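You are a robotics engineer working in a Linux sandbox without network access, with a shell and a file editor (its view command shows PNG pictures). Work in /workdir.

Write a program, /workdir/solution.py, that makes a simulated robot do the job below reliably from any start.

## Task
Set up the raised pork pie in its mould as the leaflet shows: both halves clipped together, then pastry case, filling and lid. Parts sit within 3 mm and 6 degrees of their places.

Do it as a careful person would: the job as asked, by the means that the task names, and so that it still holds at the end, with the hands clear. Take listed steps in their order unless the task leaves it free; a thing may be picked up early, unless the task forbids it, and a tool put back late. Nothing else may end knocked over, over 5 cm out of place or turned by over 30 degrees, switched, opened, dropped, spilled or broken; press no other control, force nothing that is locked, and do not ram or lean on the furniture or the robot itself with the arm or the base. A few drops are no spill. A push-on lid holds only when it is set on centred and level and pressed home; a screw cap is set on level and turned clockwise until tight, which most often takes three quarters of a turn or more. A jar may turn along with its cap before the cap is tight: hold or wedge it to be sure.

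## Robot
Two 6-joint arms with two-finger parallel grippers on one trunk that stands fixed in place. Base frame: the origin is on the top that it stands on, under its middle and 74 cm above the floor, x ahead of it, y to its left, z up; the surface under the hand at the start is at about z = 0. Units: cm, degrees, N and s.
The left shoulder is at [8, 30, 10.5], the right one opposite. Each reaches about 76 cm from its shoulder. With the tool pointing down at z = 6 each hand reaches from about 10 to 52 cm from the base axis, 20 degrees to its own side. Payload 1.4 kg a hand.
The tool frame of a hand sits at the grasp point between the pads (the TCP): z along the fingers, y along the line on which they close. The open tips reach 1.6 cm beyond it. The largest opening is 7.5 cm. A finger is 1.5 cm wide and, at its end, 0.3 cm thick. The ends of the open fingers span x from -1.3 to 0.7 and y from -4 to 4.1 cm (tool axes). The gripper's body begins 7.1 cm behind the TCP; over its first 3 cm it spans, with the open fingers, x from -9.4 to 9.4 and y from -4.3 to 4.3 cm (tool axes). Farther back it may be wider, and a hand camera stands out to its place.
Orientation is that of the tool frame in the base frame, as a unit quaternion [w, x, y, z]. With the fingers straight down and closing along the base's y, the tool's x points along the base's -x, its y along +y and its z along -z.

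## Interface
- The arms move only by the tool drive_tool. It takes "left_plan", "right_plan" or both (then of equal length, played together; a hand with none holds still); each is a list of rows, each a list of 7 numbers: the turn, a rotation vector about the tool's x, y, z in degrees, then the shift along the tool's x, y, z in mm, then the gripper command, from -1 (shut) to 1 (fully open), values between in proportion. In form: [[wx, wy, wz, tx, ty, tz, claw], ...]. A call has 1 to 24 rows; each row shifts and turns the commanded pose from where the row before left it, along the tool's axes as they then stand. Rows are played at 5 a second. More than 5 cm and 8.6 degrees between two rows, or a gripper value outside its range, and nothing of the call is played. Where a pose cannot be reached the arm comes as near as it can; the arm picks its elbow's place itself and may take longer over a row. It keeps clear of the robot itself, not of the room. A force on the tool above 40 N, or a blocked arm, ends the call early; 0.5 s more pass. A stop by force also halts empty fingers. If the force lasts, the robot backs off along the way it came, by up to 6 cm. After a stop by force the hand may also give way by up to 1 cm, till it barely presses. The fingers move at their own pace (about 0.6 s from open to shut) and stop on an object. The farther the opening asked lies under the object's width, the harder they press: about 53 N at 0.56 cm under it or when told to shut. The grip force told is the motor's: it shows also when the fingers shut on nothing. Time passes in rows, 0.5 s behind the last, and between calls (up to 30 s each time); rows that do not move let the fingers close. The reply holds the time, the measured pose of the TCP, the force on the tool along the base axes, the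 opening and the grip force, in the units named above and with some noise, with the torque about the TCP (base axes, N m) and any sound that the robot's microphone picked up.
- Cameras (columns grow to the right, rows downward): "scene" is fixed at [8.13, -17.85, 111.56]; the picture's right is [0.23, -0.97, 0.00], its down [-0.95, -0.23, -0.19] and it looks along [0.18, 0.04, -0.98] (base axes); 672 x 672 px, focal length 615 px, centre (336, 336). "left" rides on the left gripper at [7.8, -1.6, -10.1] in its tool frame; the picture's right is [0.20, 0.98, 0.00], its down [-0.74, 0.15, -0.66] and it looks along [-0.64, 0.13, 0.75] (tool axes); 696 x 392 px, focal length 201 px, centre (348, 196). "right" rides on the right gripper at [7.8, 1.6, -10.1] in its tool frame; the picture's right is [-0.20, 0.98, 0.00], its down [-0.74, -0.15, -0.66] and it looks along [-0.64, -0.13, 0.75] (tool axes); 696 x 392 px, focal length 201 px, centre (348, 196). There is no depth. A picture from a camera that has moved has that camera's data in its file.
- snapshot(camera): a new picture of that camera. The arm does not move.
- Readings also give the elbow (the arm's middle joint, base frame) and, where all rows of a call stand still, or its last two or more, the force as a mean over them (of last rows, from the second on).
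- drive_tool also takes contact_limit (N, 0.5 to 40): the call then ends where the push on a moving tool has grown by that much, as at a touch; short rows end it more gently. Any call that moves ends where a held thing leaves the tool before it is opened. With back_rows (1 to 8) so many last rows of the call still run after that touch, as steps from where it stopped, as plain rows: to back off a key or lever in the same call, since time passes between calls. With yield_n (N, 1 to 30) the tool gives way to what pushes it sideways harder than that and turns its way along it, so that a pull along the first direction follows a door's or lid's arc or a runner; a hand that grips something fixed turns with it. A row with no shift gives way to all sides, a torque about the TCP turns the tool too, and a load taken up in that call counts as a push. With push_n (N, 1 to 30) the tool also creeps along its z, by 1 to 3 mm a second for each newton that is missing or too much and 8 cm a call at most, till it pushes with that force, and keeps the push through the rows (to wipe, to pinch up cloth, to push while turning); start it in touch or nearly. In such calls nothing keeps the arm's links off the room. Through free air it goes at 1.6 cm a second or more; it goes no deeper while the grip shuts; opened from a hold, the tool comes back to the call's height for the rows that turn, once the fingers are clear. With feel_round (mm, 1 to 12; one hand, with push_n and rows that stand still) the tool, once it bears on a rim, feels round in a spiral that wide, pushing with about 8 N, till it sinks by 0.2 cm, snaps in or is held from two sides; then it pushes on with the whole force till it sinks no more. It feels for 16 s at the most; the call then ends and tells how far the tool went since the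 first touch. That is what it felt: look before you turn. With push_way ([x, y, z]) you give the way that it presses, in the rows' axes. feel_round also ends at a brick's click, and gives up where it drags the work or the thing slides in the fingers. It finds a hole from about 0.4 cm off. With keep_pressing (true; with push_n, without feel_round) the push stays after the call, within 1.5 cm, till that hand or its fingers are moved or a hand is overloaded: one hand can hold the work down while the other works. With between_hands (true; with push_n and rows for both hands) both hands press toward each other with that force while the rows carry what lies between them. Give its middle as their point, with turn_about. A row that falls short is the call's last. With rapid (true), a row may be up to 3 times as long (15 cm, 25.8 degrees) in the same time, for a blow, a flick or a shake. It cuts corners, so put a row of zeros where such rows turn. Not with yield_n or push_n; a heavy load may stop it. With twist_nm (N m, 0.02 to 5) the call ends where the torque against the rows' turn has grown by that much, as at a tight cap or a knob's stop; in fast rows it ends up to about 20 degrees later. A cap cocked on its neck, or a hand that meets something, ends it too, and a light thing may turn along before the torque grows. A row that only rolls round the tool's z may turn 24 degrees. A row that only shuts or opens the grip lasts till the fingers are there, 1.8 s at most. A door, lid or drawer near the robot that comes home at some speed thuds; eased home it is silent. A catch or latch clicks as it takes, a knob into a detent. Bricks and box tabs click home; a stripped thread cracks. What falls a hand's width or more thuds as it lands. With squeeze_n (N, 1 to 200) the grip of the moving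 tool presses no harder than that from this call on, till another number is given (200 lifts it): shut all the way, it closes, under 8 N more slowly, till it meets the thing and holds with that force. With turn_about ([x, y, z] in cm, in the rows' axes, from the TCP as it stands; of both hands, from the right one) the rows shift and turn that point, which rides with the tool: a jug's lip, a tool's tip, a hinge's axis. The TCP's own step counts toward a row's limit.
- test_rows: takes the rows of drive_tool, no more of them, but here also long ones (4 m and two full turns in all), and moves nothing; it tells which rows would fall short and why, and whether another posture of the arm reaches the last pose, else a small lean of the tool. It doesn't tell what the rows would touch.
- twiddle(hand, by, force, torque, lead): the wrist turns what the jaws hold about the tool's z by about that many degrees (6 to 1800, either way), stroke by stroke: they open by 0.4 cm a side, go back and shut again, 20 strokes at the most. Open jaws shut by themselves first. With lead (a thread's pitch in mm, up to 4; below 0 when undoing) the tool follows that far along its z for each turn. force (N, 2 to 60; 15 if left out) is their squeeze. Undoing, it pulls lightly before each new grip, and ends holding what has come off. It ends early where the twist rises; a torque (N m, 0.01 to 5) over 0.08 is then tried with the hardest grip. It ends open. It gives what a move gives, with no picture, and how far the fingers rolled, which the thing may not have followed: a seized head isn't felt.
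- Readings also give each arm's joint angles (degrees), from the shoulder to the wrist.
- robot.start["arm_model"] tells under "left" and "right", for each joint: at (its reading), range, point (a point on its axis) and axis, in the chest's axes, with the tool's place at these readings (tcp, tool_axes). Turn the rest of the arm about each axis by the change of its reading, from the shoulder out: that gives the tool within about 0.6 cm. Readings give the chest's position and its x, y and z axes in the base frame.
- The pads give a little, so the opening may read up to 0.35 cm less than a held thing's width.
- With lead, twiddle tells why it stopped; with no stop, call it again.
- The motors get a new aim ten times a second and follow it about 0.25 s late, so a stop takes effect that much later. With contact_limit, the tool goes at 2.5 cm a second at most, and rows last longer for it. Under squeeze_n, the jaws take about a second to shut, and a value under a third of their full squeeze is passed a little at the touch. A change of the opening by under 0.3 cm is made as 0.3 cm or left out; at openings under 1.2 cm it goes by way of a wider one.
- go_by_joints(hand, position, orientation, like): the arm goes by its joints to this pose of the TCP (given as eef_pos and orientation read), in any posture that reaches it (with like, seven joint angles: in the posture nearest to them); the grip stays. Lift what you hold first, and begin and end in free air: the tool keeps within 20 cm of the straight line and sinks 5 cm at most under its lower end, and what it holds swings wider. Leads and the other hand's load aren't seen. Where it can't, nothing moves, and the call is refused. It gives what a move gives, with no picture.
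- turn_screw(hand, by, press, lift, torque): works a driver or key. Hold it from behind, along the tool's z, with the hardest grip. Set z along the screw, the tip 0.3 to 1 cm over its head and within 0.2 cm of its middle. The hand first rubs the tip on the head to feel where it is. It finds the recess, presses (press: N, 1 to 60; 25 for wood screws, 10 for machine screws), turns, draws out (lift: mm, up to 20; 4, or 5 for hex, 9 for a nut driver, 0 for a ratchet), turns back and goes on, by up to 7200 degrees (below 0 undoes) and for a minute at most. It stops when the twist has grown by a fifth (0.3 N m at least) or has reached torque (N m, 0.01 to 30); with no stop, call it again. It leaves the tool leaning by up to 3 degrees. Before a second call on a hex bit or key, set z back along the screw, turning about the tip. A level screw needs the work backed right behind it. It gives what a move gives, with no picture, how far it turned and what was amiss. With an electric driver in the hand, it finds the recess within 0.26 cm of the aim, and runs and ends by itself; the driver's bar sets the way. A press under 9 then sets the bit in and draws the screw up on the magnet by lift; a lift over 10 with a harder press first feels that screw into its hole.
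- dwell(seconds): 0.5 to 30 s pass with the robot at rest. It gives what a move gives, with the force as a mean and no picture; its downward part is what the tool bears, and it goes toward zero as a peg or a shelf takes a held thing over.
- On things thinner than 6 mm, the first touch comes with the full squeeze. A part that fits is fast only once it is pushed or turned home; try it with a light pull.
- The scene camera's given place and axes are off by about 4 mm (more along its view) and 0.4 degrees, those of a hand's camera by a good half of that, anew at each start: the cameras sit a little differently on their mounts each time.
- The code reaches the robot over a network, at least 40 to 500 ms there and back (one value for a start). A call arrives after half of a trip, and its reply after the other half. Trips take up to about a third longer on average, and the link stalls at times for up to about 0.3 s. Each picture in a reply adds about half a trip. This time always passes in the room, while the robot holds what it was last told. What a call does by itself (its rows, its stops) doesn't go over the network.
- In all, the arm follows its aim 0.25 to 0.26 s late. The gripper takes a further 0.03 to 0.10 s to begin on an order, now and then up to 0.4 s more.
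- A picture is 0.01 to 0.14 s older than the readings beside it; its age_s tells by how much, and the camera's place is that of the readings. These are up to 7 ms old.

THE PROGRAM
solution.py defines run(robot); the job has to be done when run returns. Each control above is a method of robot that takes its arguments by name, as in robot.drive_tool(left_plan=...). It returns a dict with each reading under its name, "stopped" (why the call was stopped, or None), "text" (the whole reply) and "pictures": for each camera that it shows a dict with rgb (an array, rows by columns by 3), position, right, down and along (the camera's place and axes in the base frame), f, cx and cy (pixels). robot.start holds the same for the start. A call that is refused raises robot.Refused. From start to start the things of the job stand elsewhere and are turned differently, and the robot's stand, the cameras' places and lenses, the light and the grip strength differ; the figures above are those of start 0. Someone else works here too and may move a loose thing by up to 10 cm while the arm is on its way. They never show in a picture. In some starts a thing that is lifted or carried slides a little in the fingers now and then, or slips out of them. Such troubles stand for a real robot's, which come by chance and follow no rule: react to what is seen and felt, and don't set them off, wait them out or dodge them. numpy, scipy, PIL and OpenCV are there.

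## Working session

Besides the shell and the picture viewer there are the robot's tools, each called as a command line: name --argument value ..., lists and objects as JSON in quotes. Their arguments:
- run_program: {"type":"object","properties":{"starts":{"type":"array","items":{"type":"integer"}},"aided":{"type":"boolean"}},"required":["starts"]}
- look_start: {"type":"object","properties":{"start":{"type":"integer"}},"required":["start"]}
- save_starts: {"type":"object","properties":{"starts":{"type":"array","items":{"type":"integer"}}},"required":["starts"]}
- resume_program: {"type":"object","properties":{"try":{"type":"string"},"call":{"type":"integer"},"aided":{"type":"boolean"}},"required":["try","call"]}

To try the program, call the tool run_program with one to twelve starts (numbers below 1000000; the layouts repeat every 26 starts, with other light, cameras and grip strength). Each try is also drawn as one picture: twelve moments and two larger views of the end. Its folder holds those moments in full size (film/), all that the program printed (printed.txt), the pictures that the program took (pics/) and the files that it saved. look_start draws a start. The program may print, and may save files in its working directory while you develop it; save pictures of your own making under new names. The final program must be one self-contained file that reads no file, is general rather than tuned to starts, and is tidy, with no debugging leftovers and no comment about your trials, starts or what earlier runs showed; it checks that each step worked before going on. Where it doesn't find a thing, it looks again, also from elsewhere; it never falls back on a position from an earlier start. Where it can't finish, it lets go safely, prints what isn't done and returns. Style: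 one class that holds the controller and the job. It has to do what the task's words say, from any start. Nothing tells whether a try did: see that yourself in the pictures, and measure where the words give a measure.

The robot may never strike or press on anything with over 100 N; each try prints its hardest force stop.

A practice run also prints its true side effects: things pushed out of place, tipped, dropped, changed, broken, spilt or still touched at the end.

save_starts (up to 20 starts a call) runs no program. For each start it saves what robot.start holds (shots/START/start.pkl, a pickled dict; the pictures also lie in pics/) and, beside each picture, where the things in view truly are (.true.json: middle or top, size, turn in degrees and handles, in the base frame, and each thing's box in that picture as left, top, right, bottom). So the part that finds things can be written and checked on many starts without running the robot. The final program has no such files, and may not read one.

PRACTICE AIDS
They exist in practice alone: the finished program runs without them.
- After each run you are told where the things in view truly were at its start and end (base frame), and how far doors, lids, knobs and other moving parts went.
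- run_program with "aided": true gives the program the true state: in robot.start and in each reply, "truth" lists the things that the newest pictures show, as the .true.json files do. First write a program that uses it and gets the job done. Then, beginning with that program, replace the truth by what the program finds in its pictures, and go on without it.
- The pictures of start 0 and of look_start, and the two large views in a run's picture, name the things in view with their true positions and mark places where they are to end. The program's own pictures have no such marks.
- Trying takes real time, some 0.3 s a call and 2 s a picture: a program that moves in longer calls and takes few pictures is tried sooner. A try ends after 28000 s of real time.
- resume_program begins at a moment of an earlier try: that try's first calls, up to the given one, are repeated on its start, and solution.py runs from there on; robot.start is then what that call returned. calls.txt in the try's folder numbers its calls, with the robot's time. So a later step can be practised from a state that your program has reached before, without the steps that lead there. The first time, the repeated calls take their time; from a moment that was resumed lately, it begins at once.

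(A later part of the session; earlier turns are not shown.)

```bash
cd /workdir; cat src/a_geometry.py src/b_shapes.py
```

```text
"""Sets up a raised pork pie: two mould halves, two clips, pastry case, filling and lid.

Things are found by laying the outlines of their shapes on the edges in the pictures. Each
picture from a hand also locates that hand over the red board, which corrects the arm's
readings. Lengths are in cm, angles in degrees, and a pose is a 4 x 4 matrix.
"""
import itertools
import math
from types import SimpleNamespace as Record

import cv2
import numpy as np
from scipy.spatial import ConvexHull
from scipy.spatial.transform import Rotation


# ---------------------------------------------------------------- poses

UP = np.array([0, 0, 1.0])


def rot(vector):
    return cv2.Rodrigues(np.radians(np.asarray(vector, float)))[0]


def rotvec(pose):
    return np.degrees(Rotation.from_matrix(pose[:3, :3]).as_rotvec())


def frame(position=(0, 0, 0), turn=None):
    pose = np.eye(4)
    pose[:3, 3] = position
    if turn is not None:
        pose[:3, :3] = rot(turn)
    return pose


def spin(x=0, y=0, z=0):
    return frame(turn=(x, y, z))


def shift(x=0, y=0, z=0):
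    return frame((x, y, z))


def inv(pose):
    inverse = np.eye(4)
    inverse[:3, :3] = pose[:3, :3].T
    inverse[:3, 3] = -pose[:3, :3].T @ pose[:3, 3]
    return inverse


def apply(pose, points):
    return np.asarray(points) @ pose[:3, :3].T + pose[:3, 3]


def norm(vectors):
    return np.linalg.norm(vectors, axis=-1)


def unit(vectors):
    return vectors / (norm(vectors)[..., None] + 1e-12)


def turned_about(pose, point, turn):
    """The pose turned by a rotation vector of the room about a point of the room."""
    return frame(point, turn) @ frame(-np.asarray(point)) @ pose


def swung(pose, point, start, end):
    """The pose turned about a point, so that one direction of the room goes over into another."""
    axis = np.cross(start, end)
    return turned_about(pose, point, unit(axis) * math.degrees(math.atan2(norm(axis), start @ end)))


def apart(first, second):
    """Distance and angle between two poses."""
    step = inv(first) @ second
    return norm(step[:3, 3]), norm(rotvec(step))


def heading(pose):
    return math.degrees(math.atan2(pose[1, 0], pose[0, 0]))


def tilt(pose):
    return math.degrees(math.acos(np.clip(pose[2, 2], -1, 1)))


def levelled(pose, height):
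    return frame((*pose[:2, 3], height), (0, 0, heading(pose)))


def laid_flat(pose, point):
    """The pose turned about a point till the steepest of its axes is vertical."""
    axis = np.abs(pose[2, :3]).argmax()
    return swung(pose, point, pose[:3, axis] * np.sign(pose[2, axis]), UP)


def is_flat(pose):
    return np.abs(pose[2, :3]).max() > math.cos(math.radians(1.5))


def ramp(value, low, high):
    return np.clip((value - low) / (high - low), 0, 1)


def square_grid(half, step):
    marks = np.arange(-half, half + step / 2, step)
    return np.array([(x, y, 0) for x in marks for y in marks])


def eased(length, pace, braking):
    """Shares of a way, in steps up to `pace` long that grow from a creep and shrink to one."""
    for count in itertools.count(2):
        steps = np.minimum(pace, 0.25 * np.minimum(1.7 ** np.arange(count),
                                                   braking ** np.arange(count)[::-1]))
        if steps.sum() >= length:
            return np.cumsum(steps) / steps.sum()


# ---------------------------------------------------------------- arms

# Joints: turret, shoulder, elbow, wrist pitch, wrist side, wrist roll.
JOINT_LOW = np.array([-140, -80, 28, -88, -88, -118.0])
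JOINT_HIGH = np.array([140, 110, 170, 88, 88, 118.0])
FRICTION = np.array([0.27, 0.5, 0.55, 0.35, 0.3, 0.4])  # how far a joint trails its aim
RUN_UP = 0.6  # a joint that sticks makes no turn shorter than this
SHOULDER, WRIST = [1], [3, 4, 5]
POINTING_DOWN = np.diag([-1.0, 1, -1, 1])


def arm_geometry(start, side):
    model = start['arm_model'][side]
    points = np.array(model['point']) + start['chest position']
    tool = frame(np.array(model['tcp']) + start['chest position'])
    tool[:3, :3] = np.array(model['tool_axes']).T
    roll_axis = np.array(model['axis'][6])
    wrist = points[6] + roll_axis * ((points[5] - points[6]) @ roll_axis)
    upper, fore = points[3] - points[1], points[4] - points[3]
    return Record(foot=np.r_[points[0, :2], points[1, 2]], out=norm((points[1] - points[0])[:2]),
                  upper=norm(upper), fore=norm(fore), link=norm(wrist - points[4]),
                  bend=math.degrees(math.acos(unit(upper) @ unit(fore))) - model['at'][3],
                  wrist=apply(inv(tool), wrist))


def joints_for(arm, pose):
    """Joint angles for a pose of the tool; out of reach, the elbow comes out past its limit."""
    x, y, z = (pose[:3, :3] @ arm.wrist + pose[:3, 3] - arm.foot).tolist()
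    turret = math.atan2(y, x)
    c, s = math.cos(turret), math.sin(turret)
    radial, sideways, up = (np.array([[c, s, 0], [-s, c, 0], [0, 0, 1]]) @ pose[:3, :3]).tolist()
    pitch = (math.atan2(radial[2], up[2]) + 0.5) % math.tau - 0.5
    c, s = math.cos(pitch), math.sin(pitch)
    side = -math.asin(max(-1, min(1, sideways[2])))
    roll = math.atan2(s * up[1] - c * radial[1], c * radial[0] - s * up[0])
    reach, rise = math.hypot(x, y) - arm.out - arm.link * s, z - arm.link * c
    fold = (reach ** 2 + rise ** 2 - arm.upper ** 2 - arm.fore ** 2) / (2 * arm.upper * arm.fore)
    fold = math.acos(max(-1, min(1, fold)))
    shoulder = math.atan2(reach, rise) - math.atan2(
        arm.fore * math.sin(fold), arm.upper + arm.fore * math.cos(fold))
    elbow = fold - math.radians(arm.bend)
    return np.degrees([turret, shoulder, elbow, pitch - shoulder - elbow, side, roll])


def links_at(arm, joints):
    """Frames of the upper arm, forearm, wrist link and tool."""
    upper = frame(arm.foot, (0, 0, joints[0])) @ frame((arm.out, 0, 0), (0, joints[1], 0))
    fore = upper @ frame((0, 0, arm.upper), (0, joints[2] + arm.bend, 0))
    link = fore @ frame((0, 0, arm.fore), (0, joints[3] - arm.bend, 0))
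    wrist = link @ frame((0, 0, arm.link), (joints[4], 0, 0)) @ spin(z=joints[5])
    return upper, fore, link, wrist @ frame(-arm.wrist)


def tool_at(arm, joints):
    return links_at(arm, joints)[-1]


def slack(arm, pose):
    """How far the joint nearest to a limit is from it at this pose."""
    joints = joints_for(arm, pose)
    return min((joints - JOINT_LOW).min(), (JOINT_HIGH - joints).min())


def within_reach(arm, pose, margin=3):
    """The pose, leaning away from the arm's foot as far as it takes to reach it."""
    turret = math.radians(joints_for(arm, pose)[0])
    axis = np.array([math.sin(turret), -math.cos(turret), 0])
    best, most = pose, -math.inf
    for lean in range(0, 46, 3):
        leaning = turned_about(pose, pose[:3, 3], lean * axis)
        spare = slack(arm, leaning)
        if spare > most + 0.5 or spare >= margin:
            best, most = leaning, spare
        if spare >= margin:
            break
    return best


def poses_between(arm, start, end, shares):
    """Poses on the way: the tool swings round the arm's foot and turns as the joints do."""
    ends = []
    for pose in (start, end):
        x, y, z = pose[:3, 3] - arm.foot
        ends.append(np.r_[math.atan2(y, x), math.hypot(x, y), z, joints_for(arm, pose)])
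    poses = []
    for share in shares:
        bearing, radius, height, *joints = ends[0] + share * (ends[1] - ends[0])
        pose = tool_at(arm, joints)
        pose[:3, 3] = arm.foot + (radius * math.cos(bearing), radius * math.sin(bearing), height)
        poses.append(within_reach(arm, pose, margin=0))
    return poses


# ---------------------------------------------------------------- shapes

def oval(a, b, z, corners=32):
    angles = np.arange(corners) * math.tau / corners
    return np.c_[a * np.cos(angles), b * np.sin(angles), np.full(corners, z)]


def ovals(*sizes):
    return [oval(*size) for size in sizes]


def rounded(a, b, z, radius):
    angles = np.radians(np.concatenate([90 * k + np.linspace(0, 90, 5) for k in range(4)]))
    signs = np.repeat([(1, 1), (-1, 1), (-1, -1), (1, -1)], 5, axis=0)
    points = signs * (a - radius, b - radius) + radius * np.c_[np.cos(angles), np.sin(angles)]
    return np.c_[points, np.full(20, z)]


def oblong(x0, x1, y0, y1, z):
    return np.array([(x0, y0, z), (x1, y0, z), (x1, y1, z), (x0, y1, z)], float)


def block(x0, x1, y0, y1, z0, z1):
    return [oblong(x0, x1, y0, y1, z0), oblong(x0, x1, y0, y1, z1)]


def solid(*lofts, crease=35, cue=None, rim_only=False):
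    """A mesh of closed pieces, each skinned over a list of rings.

    The cue rates the colours on both sides of an edge in a picture as this thing's border.
    """
    corners, faces = np.zeros((0, 3)), np.zeros((0, 3), int)
    for rings in lofts:
        n, points = len(rings[0]), np.vstack(rings)
        last = len(points) - n
        skin = [(0, i + 1, i) for i in range(1, n - 1)]
        skin += [(last, last + i, last + i + 1) for i in range(1, n - 1)]
        for a in range(last):
            b = a - a % n + (a + 1) % n
            skin += [(a, b, b + n), (a, b + n, a + n)]
        skin = np.array(skin)
        if np.linalg.det(points[skin]).sum() < 0:
            skin = skin[:, ::-1]
        corners, faces = np.vstack([corners, points]), np.vstack([faces, skin + len(corners)])
    a, b, c = corners[faces].transpose(1, 0, 2)
    normals = unit(np.cross(b - a, c - a))
    neighbours = {}
    for index, face in enumerate(faces.tolist()):
        for i in range(3):
            neighbours.setdefault(tuple(sorted((face[i], face[i - 1]))), []).append(index)
    edges, sides = np.array(list(neighbours)), np.array(list(neighbours.values()))
    flatness = (normals[sides[:, 0]] * normals[sides[:, 1]]).sum(1)
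    bent = flatness < 0.99999
    middle = (corners.min(0) + corners.max(0)) / 2
    return Record(corners=corners, faces=faces, normals=normals, levels=(normals * a).sum(1),
                  edges=edges[bent], sides=sides[bent], cue=cue, rim_only=rim_only,
                  sharp=flatness[bent] < math.cos(math.radians(crease)),
                  middle=middle, size=np.ptp(corners, axis=0), radius=norm(corners - middle).max())


def squashed(mesh, axis, ratio):
    stretch = np.eye(3) + (ratio - 1) * np.outer(axis, axis)
    corners = mesh.middle + (mesh.corners - mesh.middle) @ stretch
    normals = unit(mesh.normals @ np.linalg.inv(stretch))
    levels = (normals * corners[mesh.faces[:, 0]]).sum(1)
    return Record(**{**vars(mesh), 'corners': corners, 'normals': normals, 'levels': levels})


def surface_points(mesh, spacing=0.4):
    points = []
    for a, b, c in mesh.corners[mesh.faces]:
        steps = np.linspace(0, 1, int(max(norm(b - a), norm(c - a)) / spacing * 1.5) + 2)
        u, v = (grid.ravel()[:, None] for grid in np.meshgrid(steps, steps))
        points.append(a + u * (b - a) + u * v * (c - b))
    points = np.vstack(points)
    return points[np.unique(np.round(points / spacing), axis=0, return_index=True)[1]]


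def redness(colour):
    return (colour[..., 0] - np.maximum(colour[..., 1], colour[..., 2])) / (colour[..., 0] + 12)


def yellowness(colour):
    return (np.minimum(colour[..., 0], colour[..., 1]) - colour[..., 2]) / (colour[..., 0] + 12)


def is_red(colour):
    return ramp(redness(colour), 0.24, 0.36)


def is_pastry(colour):
    return ramp(yellowness(colour), 0.07, 0.12) * ramp(redness(colour), 0.28, 0.18)


def is_meat(colour):
    red = redness(colour)
    return ramp(red, 0.08, 0.14) * ramp(red, 0.41, 0.33) * ramp(yellowness(colour), 0.12, 0.07)


def is_brass(colour):
    return ramp(yellowness(colour), 0.1, 0.2)


def is_steel(colour):
    return 1 - is_pastry(colour)


def board_border(inside, outside):
    darker = ramp(outside[..., 0] / (inside[..., 0] + 1), 0.85, 0.72)
    return is_red(inside) * np.maximum(1 - is_red(outside), darker)


def plate_border(inside, outside):
    return (1 - is_red(inside)) * (0.3 + 0.7 * is_red(outside))


def meat_border(inside, outside):
    paler = ramp((inside[..., 1] + 8) / (outside[..., 1] + 8), 1.08, 1.3)
    return np.maximum(is_meat(inside) * (1 - 0.7 * is_meat(outside)), paler * is_red(outside))


def finger_border(inside, outside):
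    return ramp(inside.max(-1), 110, 80) * ramp(outside.max(-1) - inside.max(-1), 10, 30)


def half_mesh():
    angles = np.linspace(0, math.pi, 21)[1:-1]
    inner = [(6.6, 0), (4.5, 0), *zip(4.5 * np.cos(angles), 3.1 * np.sin(angles))]
    outer = [(6.6, 0.2), (4.7, 0.2), *zip(4.7 * np.cos(angles), 3.3 * np.sin(angles))]
    inner += [(-4.5, 0), (-6.6, 0)]
    outer += [(-4.7, 0.2), (-6.6, 0.2)]
    return solid([np.array([(*i, 0), (*o, 0), (*o, 5.2), (*i, 5.2)]) for i, o in zip(inner, outer)])


def clip_mesh():
    """A capped channel, open toward -x, whose jaws taper at the foot."""
    outer = [(-0.8, 0.6), (0.8, 0.6), (0.8, -0.6), (-0.8, -0.6)]
    inner = [(-0.8, 0.3, 0.5), (0.5, 0.3, 0.2), (0.5, -0.3, 0.2), (-0.8, -0.3, 0.5)]
    return solid([np.array([i, (*o, 0), (*o, 5.3), (*i[:2], 5.3)]) for i, o in zip(inner, outer)],
                 block(-0.8, 0.8, -0.6, 0.6, 5.3, 5.6))


def lid_mesh():
    """A plug under a fluted disc with a six-sided chimney."""
    def flutes(z):
        return np.where(np.arange(48)[:, None] % 2, oval(4.32, 2.92, z, 48), oval(4.59, 3.19, z, 48))

    return solid([oval(3.8, 2.4, 0, 48), oval(3.8, 2.4, 0.7, 48), flutes(0.7), flutes(1.3),
                  oval(0.5, 0.5, 1.3, 48)],
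                 [oval(r, r, z, 6) for r, z in [(0.97, 1.3), (0.97, 2.8), (0.64, 2.8), (0.64, 1.31)]],
                 crease=80)


def finger_mesh(side, margin=0.0):
    sections = [(1.59 + margin, -0.48, 0.33, 0.31), (1.44, -0.77, 0.57, 0.24),
                (-0.4, -2.24, 0.55, 0.57), (-2, -3.27, 0.67, 0.91), (-4, -4.73, 0.64, 1.82)]
    if margin:
        sections.append((-7, -9, 1.1, 2))
    return solid([oblong(back - margin, front + margin, 0, side * (thick + margin), z)
                  for z, back, front, thick in sections], cue=finger_border, rim_only=True)


FINGERTIPS = np.array([(-0.6, 0, 1.6), (0.45, 0, 1.6)])


def hand_boxes(opening):
    """Low and high corners of boxes that enclose the fingers, body, camera and wrist."""
    boxes = [(-9.9, 1.4, -4.4, 4.4, -12, -6.5), (1.4, 10.2, -4, 4, -13, -7),
             (-9, 0, -4.5, 4.5, -22, -12)]
    for back, thick, z0, z1 in [(-1.1, 0.33, 1, 1.6), (-1.7, 0.45, 0.3, 1), (-2.2, 0.6, -0.4, 0.3),
                                (-3.3, 0.9, -2, -0.4), (-4.8, 1.8, -4, -2), (-7, 2, -5.5, -4),
                                (-9.6, 2, -8, -5.5)]:
        near, far = opening / 2, opening / 2 + thick
        boxes += [(back, 0.65, near, far, z0, z1), (back, 0.65, -far, -near, z0, z1)]
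    boxes = np.array(boxes)
    return boxes[:, 0::2], boxes[:, 1::2]


def box_gap(low, high, points):
    """Distance from the nearest point to the nearest box, counted up to 3 cm."""
    points = points[((points > low.min(0) - 3) & (points < high.max(0) + 3)).all(1)][:, None]
    return norm(np.maximum(0, np.maximum(low - points, points - high))).min(initial=3)


def meets_itself(arm, tool):
    """Whether the gripper's body or its camera comes too near the arm's foot or upper arm."""
    upper = links_at(arm, joints_for(arm, tool))[0]
    low, high = hand_boxes(0)
    for link, length, margins in ((upper, 21, (4.9, 2.2)), (frame(arm.foot), -10.5, (7.9, 3.5))):
        axis = apply(inv(tool) @ link, np.linspace((0, 0, 0), length * UP, 12))
        gaps = norm(np.maximum(0, np.maximum(low[:2] - axis[:, None], axis[:, None] - high[:2])))
        if (gaps < margins).any():
            return True
    return False


ON_ITS_SIDE, ON_ITS_BACK = spin(x=90), spin(x=-90)
LEANS = (-10, 0, -20, 10, -30, -45, 20, 32)


def pinches(point, across, depth, width, opening, cost=0, leans=LEANS):
    """Ways to close the fingers along the heading `across`, `depth` deep below a top point."""
    side_view = np.array([(back + share * (0.57 - back), 0, z) for share in (0, 1)
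                          for z in np.arange(1.5, -2, -0.05) for back in [0.8 * z - 1.92]])
    grips = []
    for lean, turn in itertools.product(leans, (-90, 90)):
        tool = POINTING_DOWN @ spin(y=lean)
        x, _, z = apply(tool, side_view).T
        touching = x[z < z.min() + depth]
        tool[:3, 3] = -(touching.min() + touching.max()) / 2, 0, -z.min() - depth
        grips.append(Record(pose=frame(point, (0, 0, across + turn)) @ tool, width=width,
                            opening=opening, cost=cost + ((lean + 8) / 15) ** 2, rest=None))
    return grips


def end_pinches(mesh, depth, x=0.0, rest=ON_ITS_SIDE):
    """Ways to take a thing that has fallen over by its top and its foot."""
    length, top = mesh.size[2], apply(rest, mesh.corners)[:, 2].max()
    grips = pinches((x, apply(rest, mesh.middle)[1], top), 90, depth, length, length + 2)
    return [Record(**{**vars(grip), 'pose': inv(rest) @ grip.pose}) for grip in grips]


def clip_sides(along, leans, stays_lying):
    """Ways to take a clip, so far along from its foot, as it lies on one of its long faces."""
    grips = []
    for roll, width, height in [(0, 1.2, 1.6), (90, 1.6, 1.2), (180, 1.2, 1.6), (270, 1.6, 1.2)]:
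        rest = spin(y=90) @ spin(z=roll)
        for grip in pinches((along, 0, height / 2), 90, height - 0.4, width, width + 1.6,
                            20 * stays_lying, leans):
            grip.pose, grip.rest = inv(rest) @ grip.pose, rest if stays_lying else None
            grips.append(grip)
    return grips


def half_grips():
    grips = []
    for angle, cost in [(90, 0), (70, 2), (110, 2), (50, 6), (130, 6)]:
        c, s = math.cos(math.radians(angle)), math.sin(math.radians(angle))
        across = math.degrees(math.atan2(s / 3.2, c / 4.6))
        grips += pinches((4.6 * c, 3.2 * s, 5.2), across, 2.2, 0.2, 2.6, cost)
    return grips


def kind(name, mesh, tint, reversible=False, **traits):
    """What all things of one sort share.

    twins, flips: turns that leave it looking the same; rests: its turns standing and fallen over;
    grips, spare_grips: poses of the tool on it; lying_grips: those to stand it up with;
    turning_grips: those to lay it down at another heading with; squeeze: their force in N;
    topple: a tilt from which it falls onto its foot;
    mouth, drop: its heights over its place where it enters and where it is let go;
    leeway: how well it has to be lined up; play: the spread of its pose in the fingers;
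    tolerance: the misfit in cm and degrees from which it is corrected;
    allowance: what is added to its rating in its place, for edges that are faint there.
    """
    defaults = dict(twins=[np.eye(4), spin(z=180)], tinted=0.8, rests=[np.eye(4)], grips=[],
                    lying_grips=[], spare_grips=[], turning_grips=[], tolerance=(0.25, 4.5),
                    allowance=0.1)
    points = surface_points(mesh)
    return Record(name=name, mesh=mesh, tint=tint, points=points, centre=points.mean(0),
                  flips=[np.eye(4)] + reversible * [shift(z=mesh.size[2]) @ spin(y=180)],
                  **{**defaults, **traits})


BOARD_TOP = 1.5
BOARD = solid(block(-27.88, 27.88, -13.88, 13.88, 1.49, BOARD_TOP), cue=board_border, rim_only=True)
BOARD_ROUGH = solid(block(-28, 28, -14, 14, 0, BOARD_TOP), rim_only=True,
                    cue=lambda inside, outside: is_red(inside) * (1 - is_red(outside)))
FINGERS = {side: finger_mesh(side) for side in (1, -1)}
FINGER_COVERS = {side: finger_mesh(side, margin=0.15) for side in (1, -1)}
HAND_COVER = solid(block(-9.6, 1.2, -5.6, 5.6, -21, -5.6))
UPPER_ARM = solid(block(-3.3, 3.3, -3.3, 3.3, -3.5, 29))
FOREARM = solid([oblong(x - half, x + half, -wide, wide, z) for x, half, wide, z in [
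    (0, 1.2, 4, -3), (-1.6, 4.6, 4.6, 1), (-3.5, 5, 4.8, 5), (-4.5, 3.5, 4, 9), (0, 4, 4.2, 29)]])
FOOT = solid([oval(4.7, 4.7, z, 8) for z in (-10.5, 0)])
FOOT_PLATE = solid(block(-4, 4, -10.4, 10.4, -10.5, -9.5))
POLE = solid([oval(r, r, z, 12) + (x, 0, 0) for x, z, r in [
    (0, 0, 5.5), (0, 6, 5.5), (0, 6.1, 3), (0, 12, 3), (-16.5, 55.5, 3), (-12, 70, 5)]])

PLATE_MESH = solid([rounded(8, 4.5, z, 2) for z in (0.29, 0.3)], cue=plate_border, rim_only=True)
HALF_MESH = half_mesh()
CASE_MESH = solid(ovals((4.18, 2.78, 0), (4.38, 2.98, 0.2), (4.38, 2.98, 5.6), (4, 2.6, 5.6),
                        (4, 2.6, 0.5)), crease=50)
FILLING_MESH = solid(ovals((3.09, 1.72, 0), (3.64, 2.27, 0.5), (3.64, 2.27, 3.55),
                           (3.14, 1.77, 4.1)), cue=meat_border, rim_only=True)

BASE = kind('mould base', PLATE_MESH, lambda colour: 1 - is_red(colour))
HALF = kind('mould half', HALF_MESH, is_steel, reversible=True, twins=[np.eye(4)],
            rests=[np.eye(4), ON_ITS_SIDE, ON_ITS_BACK], grips=half_grips(),
            lying_grips=end_pinches(HALF_MESH, 0.9) + [
                grip for x in (-5.3, 5.3) for grip in end_pinches(HALF_MESH, 0.9, x, ON_ITS_BACK)],
            squeeze=200, topple=21, mouth=0.5, drop=0.1, play=(0.03, 0.03, 0.04, 2.5, 2, 1))
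CLIP = kind('mould clip', clip_mesh(), is_brass, twins=[np.eye(4)], tinted=0.3,
            rests=[np.eye(4), spin(y=90)], grips=pinches((0, 0, 5.6), 90, 1.8, 1.2, 3),
            lying_grips=[grip for grip in clip_sides(4.5, (-37, -32), False) if grip.pose[2, 2] < 0],
            turning_grips=(clip_sides(2.8, (-10, 5, -25), True) + clip_sides(1.1, (-37, -10), True)
                           + clip_sides(4.5, (-10,), True)),
            squeeze=200, mouth=5.2, drop=0.25, leeway=0.14, play=(0.03, 0.03, 0.06, 1, 1, 1),
            tolerance=(0.21, 4.5))
CASE = kind('pastry case', CASE_MESH, is_pastry, rests=[np.eye(4), ON_ITS_SIDE],
            grips=pinches((0, 0, 5.6), 90, 1.4, 6, 7.5), lying_grips=end_pinches(CASE_MESH, 1.6),
            squeeze=5, topple=20, mouth=4.9, drop=1.1, leeway=0.1,
            play=(0.3, 0.05, 0.3, 1.5, 2, 3), tolerance=(0.5, 10), allowance=-0.1)
FILLING = kind('pork filling', FILLING_MESH, is_meat, reversible=True,
               rests=[np.eye(4), ON_ITS_SIDE], grips=pinches((0, 0, 4.1), 90, 1.5, 4.54, 6.6),
               spare_grips=pinches((0, 0, 4.1), 0, 1.9, 7.28, 7.5, cost=8),
               lying_grips=end_pinches(FILLING_MESH, 1.6), squeeze=5, topple=28, mouth=5.1,
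               drop=2.7, leeway=0.15, play=(0.3, 0.05, 0.3, 1.5, 0.5, 2), tolerance=(0.9, 20),
               allowance=0.3)
LID = kind('pastry lid', lid_mesh(), is_pastry,
           grips=[grip for across in (90, 30, 150)
                  for grip in pinches((0, 0, 2.8), across, 1.2, 1.9, 4)],
           squeeze=3, mouth=0.7, drop=0.2, leeway=0.1, play=(0.03, 0.03, 0.06, 1.5, 1.5, 2),
           tolerance=(0.19, 4.5))
```

```bash
cd /workdir; cat src/c_vision.py
```

```text
# ---------------------------------------------------------------- pictures

def white_balance(rgb):
    """Gains that make the light, nearly colourless parts of a picture grey."""
    pixels = rgb[::4, ::4].reshape(-1, 3).astype(np.float32)
    bright = pixels.max(1)
    pale = pixels[(bright > 70) & (bright < 245) & (pixels.min(1) > 0.65 * bright)]
    gains = np.median(pale.mean(1, keepdims=True) / pale, axis=0) if len(pale) > 50 else np.ones(3)
    return gains.astype(np.float32)


def view_of(picture, gains):
    """A picture with its camera.

    `riders` (in the camera's frame) and `blockers` hide what is behind them; a `mask` does, too.
    """
    pose = frame(picture['position'])
    u, _, w = np.linalg.svd(np.array([picture['right'], picture['down'], picture['along']]).T)
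    pose[:3, :3] = u @ w
    image = cv2.GaussianBlur(picture['rgb'].astype(np.float32) * gains, (0, 0), 0.6)
    return Record(pose=pose, focal=picture['f'], image=image, riders=[], blockers=[], mask=None,
                  centre=np.array([picture['cx'], picture['cy']]) - 0.5)


def pixels_of(view, points):
    """Where points of the camera's frame lie in the picture."""
    return points[..., :2] / np.maximum(points[..., 2:], 0.5) * view.focal + view.centre


def sample(image, pixels):
    pixels = pixels.astype(np.float32)
    return cv2.remap(image, pixels[..., 0], pixels[..., 1], cv2.INTER_LINEAR,
                     borderMode=cv2.BORDER_REPLICATE)


def hidden_by(mesh, pose, points):
    """Which points lie behind the mesh; both are given in the camera's frame."""
    hidden = np.zeros(len(points), bool)
    near = norm(np.cross(unit(points), apply(pose, mesh.middle))) < mesh.radius
    if near.any():
        facing = mesh.normals @ inv(pose)[:3, 3] - mesh.levels > 1e-3
        triangles = apply(pose, mesh.corners)[mesh.faces[facing]]
        shares = np.linalg.inv(triangles.transpose(0, 2, 1)).reshape(-1, 3) @ points[near].T
        shares = shares.reshape(len(triangles), 3, near.sum())
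        behind = shares.sum(1) > 1 + 0.12 / norm(points[near])
        hidden[near] = ((shares.min(1) > 0) & behind).any(0)
    return hidden


def in_sight(view, points, blockers):
    """Which points of the room show in the picture."""
    to_camera = inv(view.pose)
    points = apply(to_camera, points)
    pixels = pixels_of(view, points)
    limits = np.array(view.image.shape[1::-1]) - 4
    shown = (points[:, 2] > 2) & (pixels > 3).all(1) & (pixels < limits).all(1)
    if view.mask is not None:
        shown[shown] = view.mask[tuple(pixels[shown].round().astype(int).T[::-1])] > 0
    for mesh, pose in view.riders + [(mesh, to_camera @ pose) for mesh, pose in blockers]:
        shown[shown] = ~hidden_by(mesh, pose, points[shown])
    return shown


def outline(view, mesh, pose, step=3.0):
    """Points, `step` pixels apart, and directions along the edges that face the camera."""
    eye = apply(inv(pose), view.pose[:3, 3])
    facing = (mesh.normals @ eye > mesh.levels)[mesh.sides]
    drawn = facing[:, 0] != facing[:, 1]
    if not mesh.rim_only:
        drawn |= mesh.sharp & facing.any(1)
    starts, ends = mesh.corners[mesh.edges[drawn]].transpose(1, 0, 2)
    lengths = norm(ends - starts) * view.focal / np.maximum(norm((starts + ends) / 2 - eye), 8)
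    along = np.r_[0, np.cumsum(lengths)]
    marks = np.arange(step / 2, along[-1], step)
    edge = np.searchsorted(along, marks) - 1
    points = starts[edge] + ((marks - along[edge]) / lengths[edge])[:, None] * (ends - starts)[edge]
    directions = unit(ends - starts)[edge]
    outward = mesh.normals[mesh.sides[drawn]].sum(1)[edge]
    directions[(np.cross(points - eye, directions) * outward).sum(1) < 0] *= -1
    unhidden = ~hidden_by(mesh, inv(view.pose) @ pose, apply(inv(view.pose) @ pose, points))
    return points[unhidden], directions[unhidden]


def edge_normals(view, pose, points, directions):
    """The outline's points in the camera's frame, and its outward normals in the picture."""
    pose = inv(view.pose) @ pose
    points = apply(pose, points)
    return points, unit(np.cross(points, directions @ pose[:3, :3].T)[:, :2])


def nearest_edges(view, pixels, normals, reach, cue):
    """How far along each normal the best edge lies, and how clear it is (0 to 1)."""
    steps = np.arange(-2 * reach - 3, 2 * reach + 3.01, 0.5)
    line = pixels[:, None] + steps[:, None] * normals[:, None]
    aside = normals[:, None, ::-1] * (1, -1)
    colours = sum(sample(view.image, line + side * aside) for side in (-1, 0, 1)) / 3
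    slope = norm(colours[:, 2:] - colours[:, :-2])
    before, here, after = slope[:, 2:-4], slope[:, 3:-3], slope[:, 4:-2]
    clarity = here / (here + 8) * ((here >= before) & (here > after) & (here > 2.5))
    if cue:
        clarity = clarity * cue(colours[:, :-8], colours[:, 8:])
    steps = steps[4:-4]
    best = np.arange(len(pixels)), (clarity * np.exp(-0.5 * (steps / reach) ** 2)).argmax(1)
    curve = np.minimum(before[best] - 2 * here[best] + after[best], -1e-3)
    between = np.clip(0.25 * (before[best] - after[best]) / curve, -0.25, 0.25)
    return steps[best[1]] + between, clarity[best]


def body(mesh, pose, doubt, pivot=None, start=None):
    """An unknown pose: `doubt` is its spread along and about the axes of the pivot frame."""
    if pivot is None:
        pivot = frame(apply(pose, mesh.middle))
    return Record(mesh=mesh, guess=pose, pose=pose if start is None else start, pivot=pivot,
                  weight=1 / np.square(doubt), support=0.0, shown=0.0, agreement=np.zeros(0),
                  rates=np.zeros((0, 6)))


def pixel_rates(view, mover, points, normals):
    """How far the points move along the normals for each cm and degree of the mover."""
    to_pivot = inv(mover.pivot) @ view.pose
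    rates = np.c_[normals, -(normals * points[:, :2]).sum(1) / points[:, 2]]
    rates = rates * (view.focal / points[:, 2:]) @ to_pivot[:3, :3].T
    return np.c_[rates, np.radians(np.cross(apply(to_pivot, points), rates))]


def fit(view, bodies, reaches, camera=None):
    """Moves the bodies, and the camera if it is given as one, till outlines and edges agree.

    Each body is left with its `support` by edges and the share of its outline that is `shown`.
    """
    movers = bodies + ([camera] if camera else [])
    weights = np.concatenate([mover.weight for mover in movers])
    for turn, reach in enumerate(reaches):
        if turn % 3 == 0:
            for one in bodies:
                points, directions = outline(view, one.mesh, one.pose)
                others = [(other.mesh, other.pose) for other in bodies if other is not one]
                shown = in_sight(view, apply(one.pose, points), view.blockers + others)
                one.outline = points[shown], directions[shown]
                one.shown, one.support = shown.sum() / max(len(shown), 1), 0.0
        seen, rates, offsets, clarities = [], [], [], []
        for index, one in enumerate(bodies):
            if len(one.outline[0]) < 4:
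                continue
            points, normals = edge_normals(view, one.pose, *one.outline)
            offset, clarity = nearest_edges(view, pixels_of(view, points), normals, reach,
                                            one.mesh.cue)
            rate = np.zeros((len(points), len(weights)))
            rate[:, 6 * index:6 * index + 6] = pixel_rates(view, one, points, normals)
            if camera:
                rate[:, -6:] = -pixel_rates(view, camera, points, normals)
            seen.append(one)
            rates.append(rate)
            offsets.append(offset)
            clarities.append(clarity)
        if not seen:
            return
        rate, offset, clarity = (np.concatenate(rows) for rows in (rates, offsets, clarities))
        strays = [inv(mover.pivot) @ mover.pose @ inv(mover.guess) @ mover.pivot for mover in movers]
        stray = np.concatenate([np.r_[pose[:3, 3], rotvec(pose)] for pose in strays])
        step = np.zeros(len(weights))
        for scale in (1, 0.6, 0.4):
            trust = clarity / (reach * (1 + ((offset - rate @ step) / (scale * reach)) ** 2)) ** 2
            step = np.linalg.solve((rate.T * trust) @ rate + np.diag(weights),
                                   (rate.T * trust) @ offset - weights * stray)
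        for mover, move in zip(movers, step.reshape(-1, 6)):
            mover.pose = mover.pivot @ frame(move[:3], move[3:]) @ inv(mover.pivot) @ mover.pose
        if camera:
            view.pose = camera.pose
        for one, rate, offset, clarity in zip(seen, rates, offsets, clarities):
            one.agreement = clarity * np.exp(-0.5 * ((offset - rate @ step) / 0.7) ** 2)
            one.support, one.rates = one.agreement.mean(), rate


def tint_share(view, kind, pose):
    """How much of what shows of a thing at this pose has its colour."""
    points = apply(pose, kind.mesh.middle + 0.92 * (kind.points[::7] - kind.mesh.middle))
    points = points[in_sight(view, points, view.blockers)]
    if not len(points):
        return 0.0
    pixels = pixels_of(view, apply(inv(view.pose), points))
    return float(kind.tint(sample(view.image, pixels[None])).mean())


def unexplained(view, known, board):
    """A mask of the picture without the known things, the board's border and other long lines."""
    mask = np.ones(view.image.shape[:2], np.float32)
    to_camera = inv(view.pose)
    for mesh, pose in view.riders + [(mesh, to_camera @ pose) for mesh, pose in known]:
        corners = apply(pose, mesh.corners)
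        if corners[:, 2].min() > 1:
            hull = cv2.convexHull(pixels_of(view, corners).round().astype(np.int32))
            cv2.fillConvexPoly(mask, hull, 0)
    border = apply(to_camera @ board, outline(view, BOARD_ROUGH, board, step=1.5)[0])
    for pixel in pixels_of(view, border[border[:, 2] > 1]).round().astype(int).tolist():
        cv2.circle(mask, pixel, 1, 0, -1)
    length = 17 * view.focal / min(norm((board - view.pose)[:3, 3]), 1.3 * view.pose[2, 3])
    lines = cv2.HoughLinesP(cv2.Canny(np.clip(view.image, 0, 255).astype(np.uint8), 25, 50), 1,
                            math.pi / 720, int(0.5 * length), None, length, 6)
    for x0, y0, x1, y1 in [] if lines is None else lines.reshape(-1, 4).tolist():
        cv2.line(mask, (x0, y0), (x1, y1), 0, 2)
    return cv2.erode(mask, np.ones((3, 3)))


def edge_maps(view, blur):
    """How clear the edges are in each of eight directions."""
    dx, dy = (cv2.Sobel(view.image, cv2.CV_32F, *order) / 8 for order in ((1, 0), (0, 1)))
    slopes = np.array([norm(dx * math.cos(angle) + dy * math.sin(angle))
                       for angle in np.arange(8) * math.pi / 8])
    strongest = slopes.max(0) + 1e-6
    clarity = ramp(slopes / strongest, 0.75, 0.97) * ramp(strongest, 2, 16) ** 0.7 * view.mask
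    return np.array([cv2.GaussianBlur(layer, (0, 0), blur) for layer in clarity.astype(np.float32)])


def likely_poses(view, kind, spots, spacing, at_rest, count):
    """The poses near the spots, standing or lying, that best explain edges and colours."""
    to_camera = inv(view.pose)
    scale = view.focal / norm(np.mean(spots, axis=0) - view.pose[:3, 3])
    edges = edge_maps(view, blur=max(1.0, 0.22 * scale))
    tint = kind.tint(view.image) * view.mask
    limits = np.array(tint.shape[::-1]) - 1

    def lookup(points, offsets):
        pixels = pixels_of(view, points + (offsets @ to_camera[:3, :3].T)[:, None])
        return tuple(np.clip(pixels.round().astype(int), 0, limits).transpose(2, 0, 1)[::-1])

    promise = (cv2.GaussianBlur(edges.sum(0), (0, 0), 2 * scale)
               * cv2.GaussianBlur(tint, (0, 0), 2 * scale))
    promise = promise[lookup(apply(to_camera, [(0, 0, 3)]), spots)][:, 0]
    edges -= 0.7 * edges.mean(0)
    grid = square_grid(spacing / 2, 0.4)
    inner = kind.points[::len(kind.points) // 25]
    found = []
    for spot, rest in itertools.product(spots[np.argsort(-promise)[:4 * count]], kind.rests):
        for yaw in range(0, 360 // len(kind.twins if rest[2, 2] > 0.5 else kind.flips), 10):
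            flat = frame(spot, (0, 0, yaw)) @ rest @ frame(-kind.centre)
            poses = [at_rest(kind, flat)]
            if spacing > 2 and not is_flat(poses[0]):
                poses.append(shift(z=BOARD_TOP - apply(flat, kind.mesh.corners)[:, 2].min()) @ flat)
            for pose in poses:
                points, normals = edge_normals(view, pose, *outline(view, kind.mesh, pose, 0.6 * scale))
                layers = np.round(np.arctan2(*normals.T[::-1]) * 8 / math.pi).astype(int) % 8
                scores = edges[(layers, *lookup(points, grid))].sum(1) / max(len(points), 1)
                scores *= 0.1 + tint[lookup(apply(to_camera @ pose, inner), grid)].mean(1)
                found.append((scores.max(), frame(grid[scores.argmax()]) @ pose))
    best = []
    for _, pose in sorted(found, key=lambda entry: -entry[0]):
        if all(gap > 1.5 or angle > 25 for gap, angle in (apart(pose, other) for other in best)):
            best.append(pose)
            if len(best) == count:
                break
    return best


def rated_fit(view, kind, guess, doubt, reach):
    """A guess refined by edges up to `reach` cm off, with a `rating` between 0 and 1."""
    scale = view.focal / norm(guess[:3, 3] - view.pose[:3, 3])
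    found = body(kind.mesh, guess, doubt)
    fit(view, [found], np.maximum(1, reach * scale * np.array([1, 0.7, 0.5, 0.3, 0.15, 0])))
    found.tinted = min(1, tint_share(view, kind, found.pose) / kind.tinted)
    found.rating = found.support * min(1, found.shown / 0.6) * found.tinted
    return found


def clip_looks(view, pose):
    """How well a clip at this pose explains the dark slot and the pale cap in the picture."""
    pose = inv(view.pose) @ pose
    end = np.sign(inv(pose)[0, 3])
    stripes = [np.linspace((0.8 * end, y, 2.5), (0.8 * end, y, 4.8), 8) for y in (0, -0.45, 0.45)]
    middle, *sides = sample(view.image, pixels_of(view, apply(pose, stripes))).mean((1, 2)) + 1
    cap = sample(view.image, pixels_of(view, apply(pose, [oblong(-0.65, 0.65, -0.45, 0.45, 5.6)])))
    pale = ramp(cap[..., 1] / (cap[..., 0] + 1), 0.55, 0.75) * is_brass(cap)
    return 0.2 * pale.mean() - 0.15 * end * ramp(1 - middle / min(sides), 0.08, 0.3)
```

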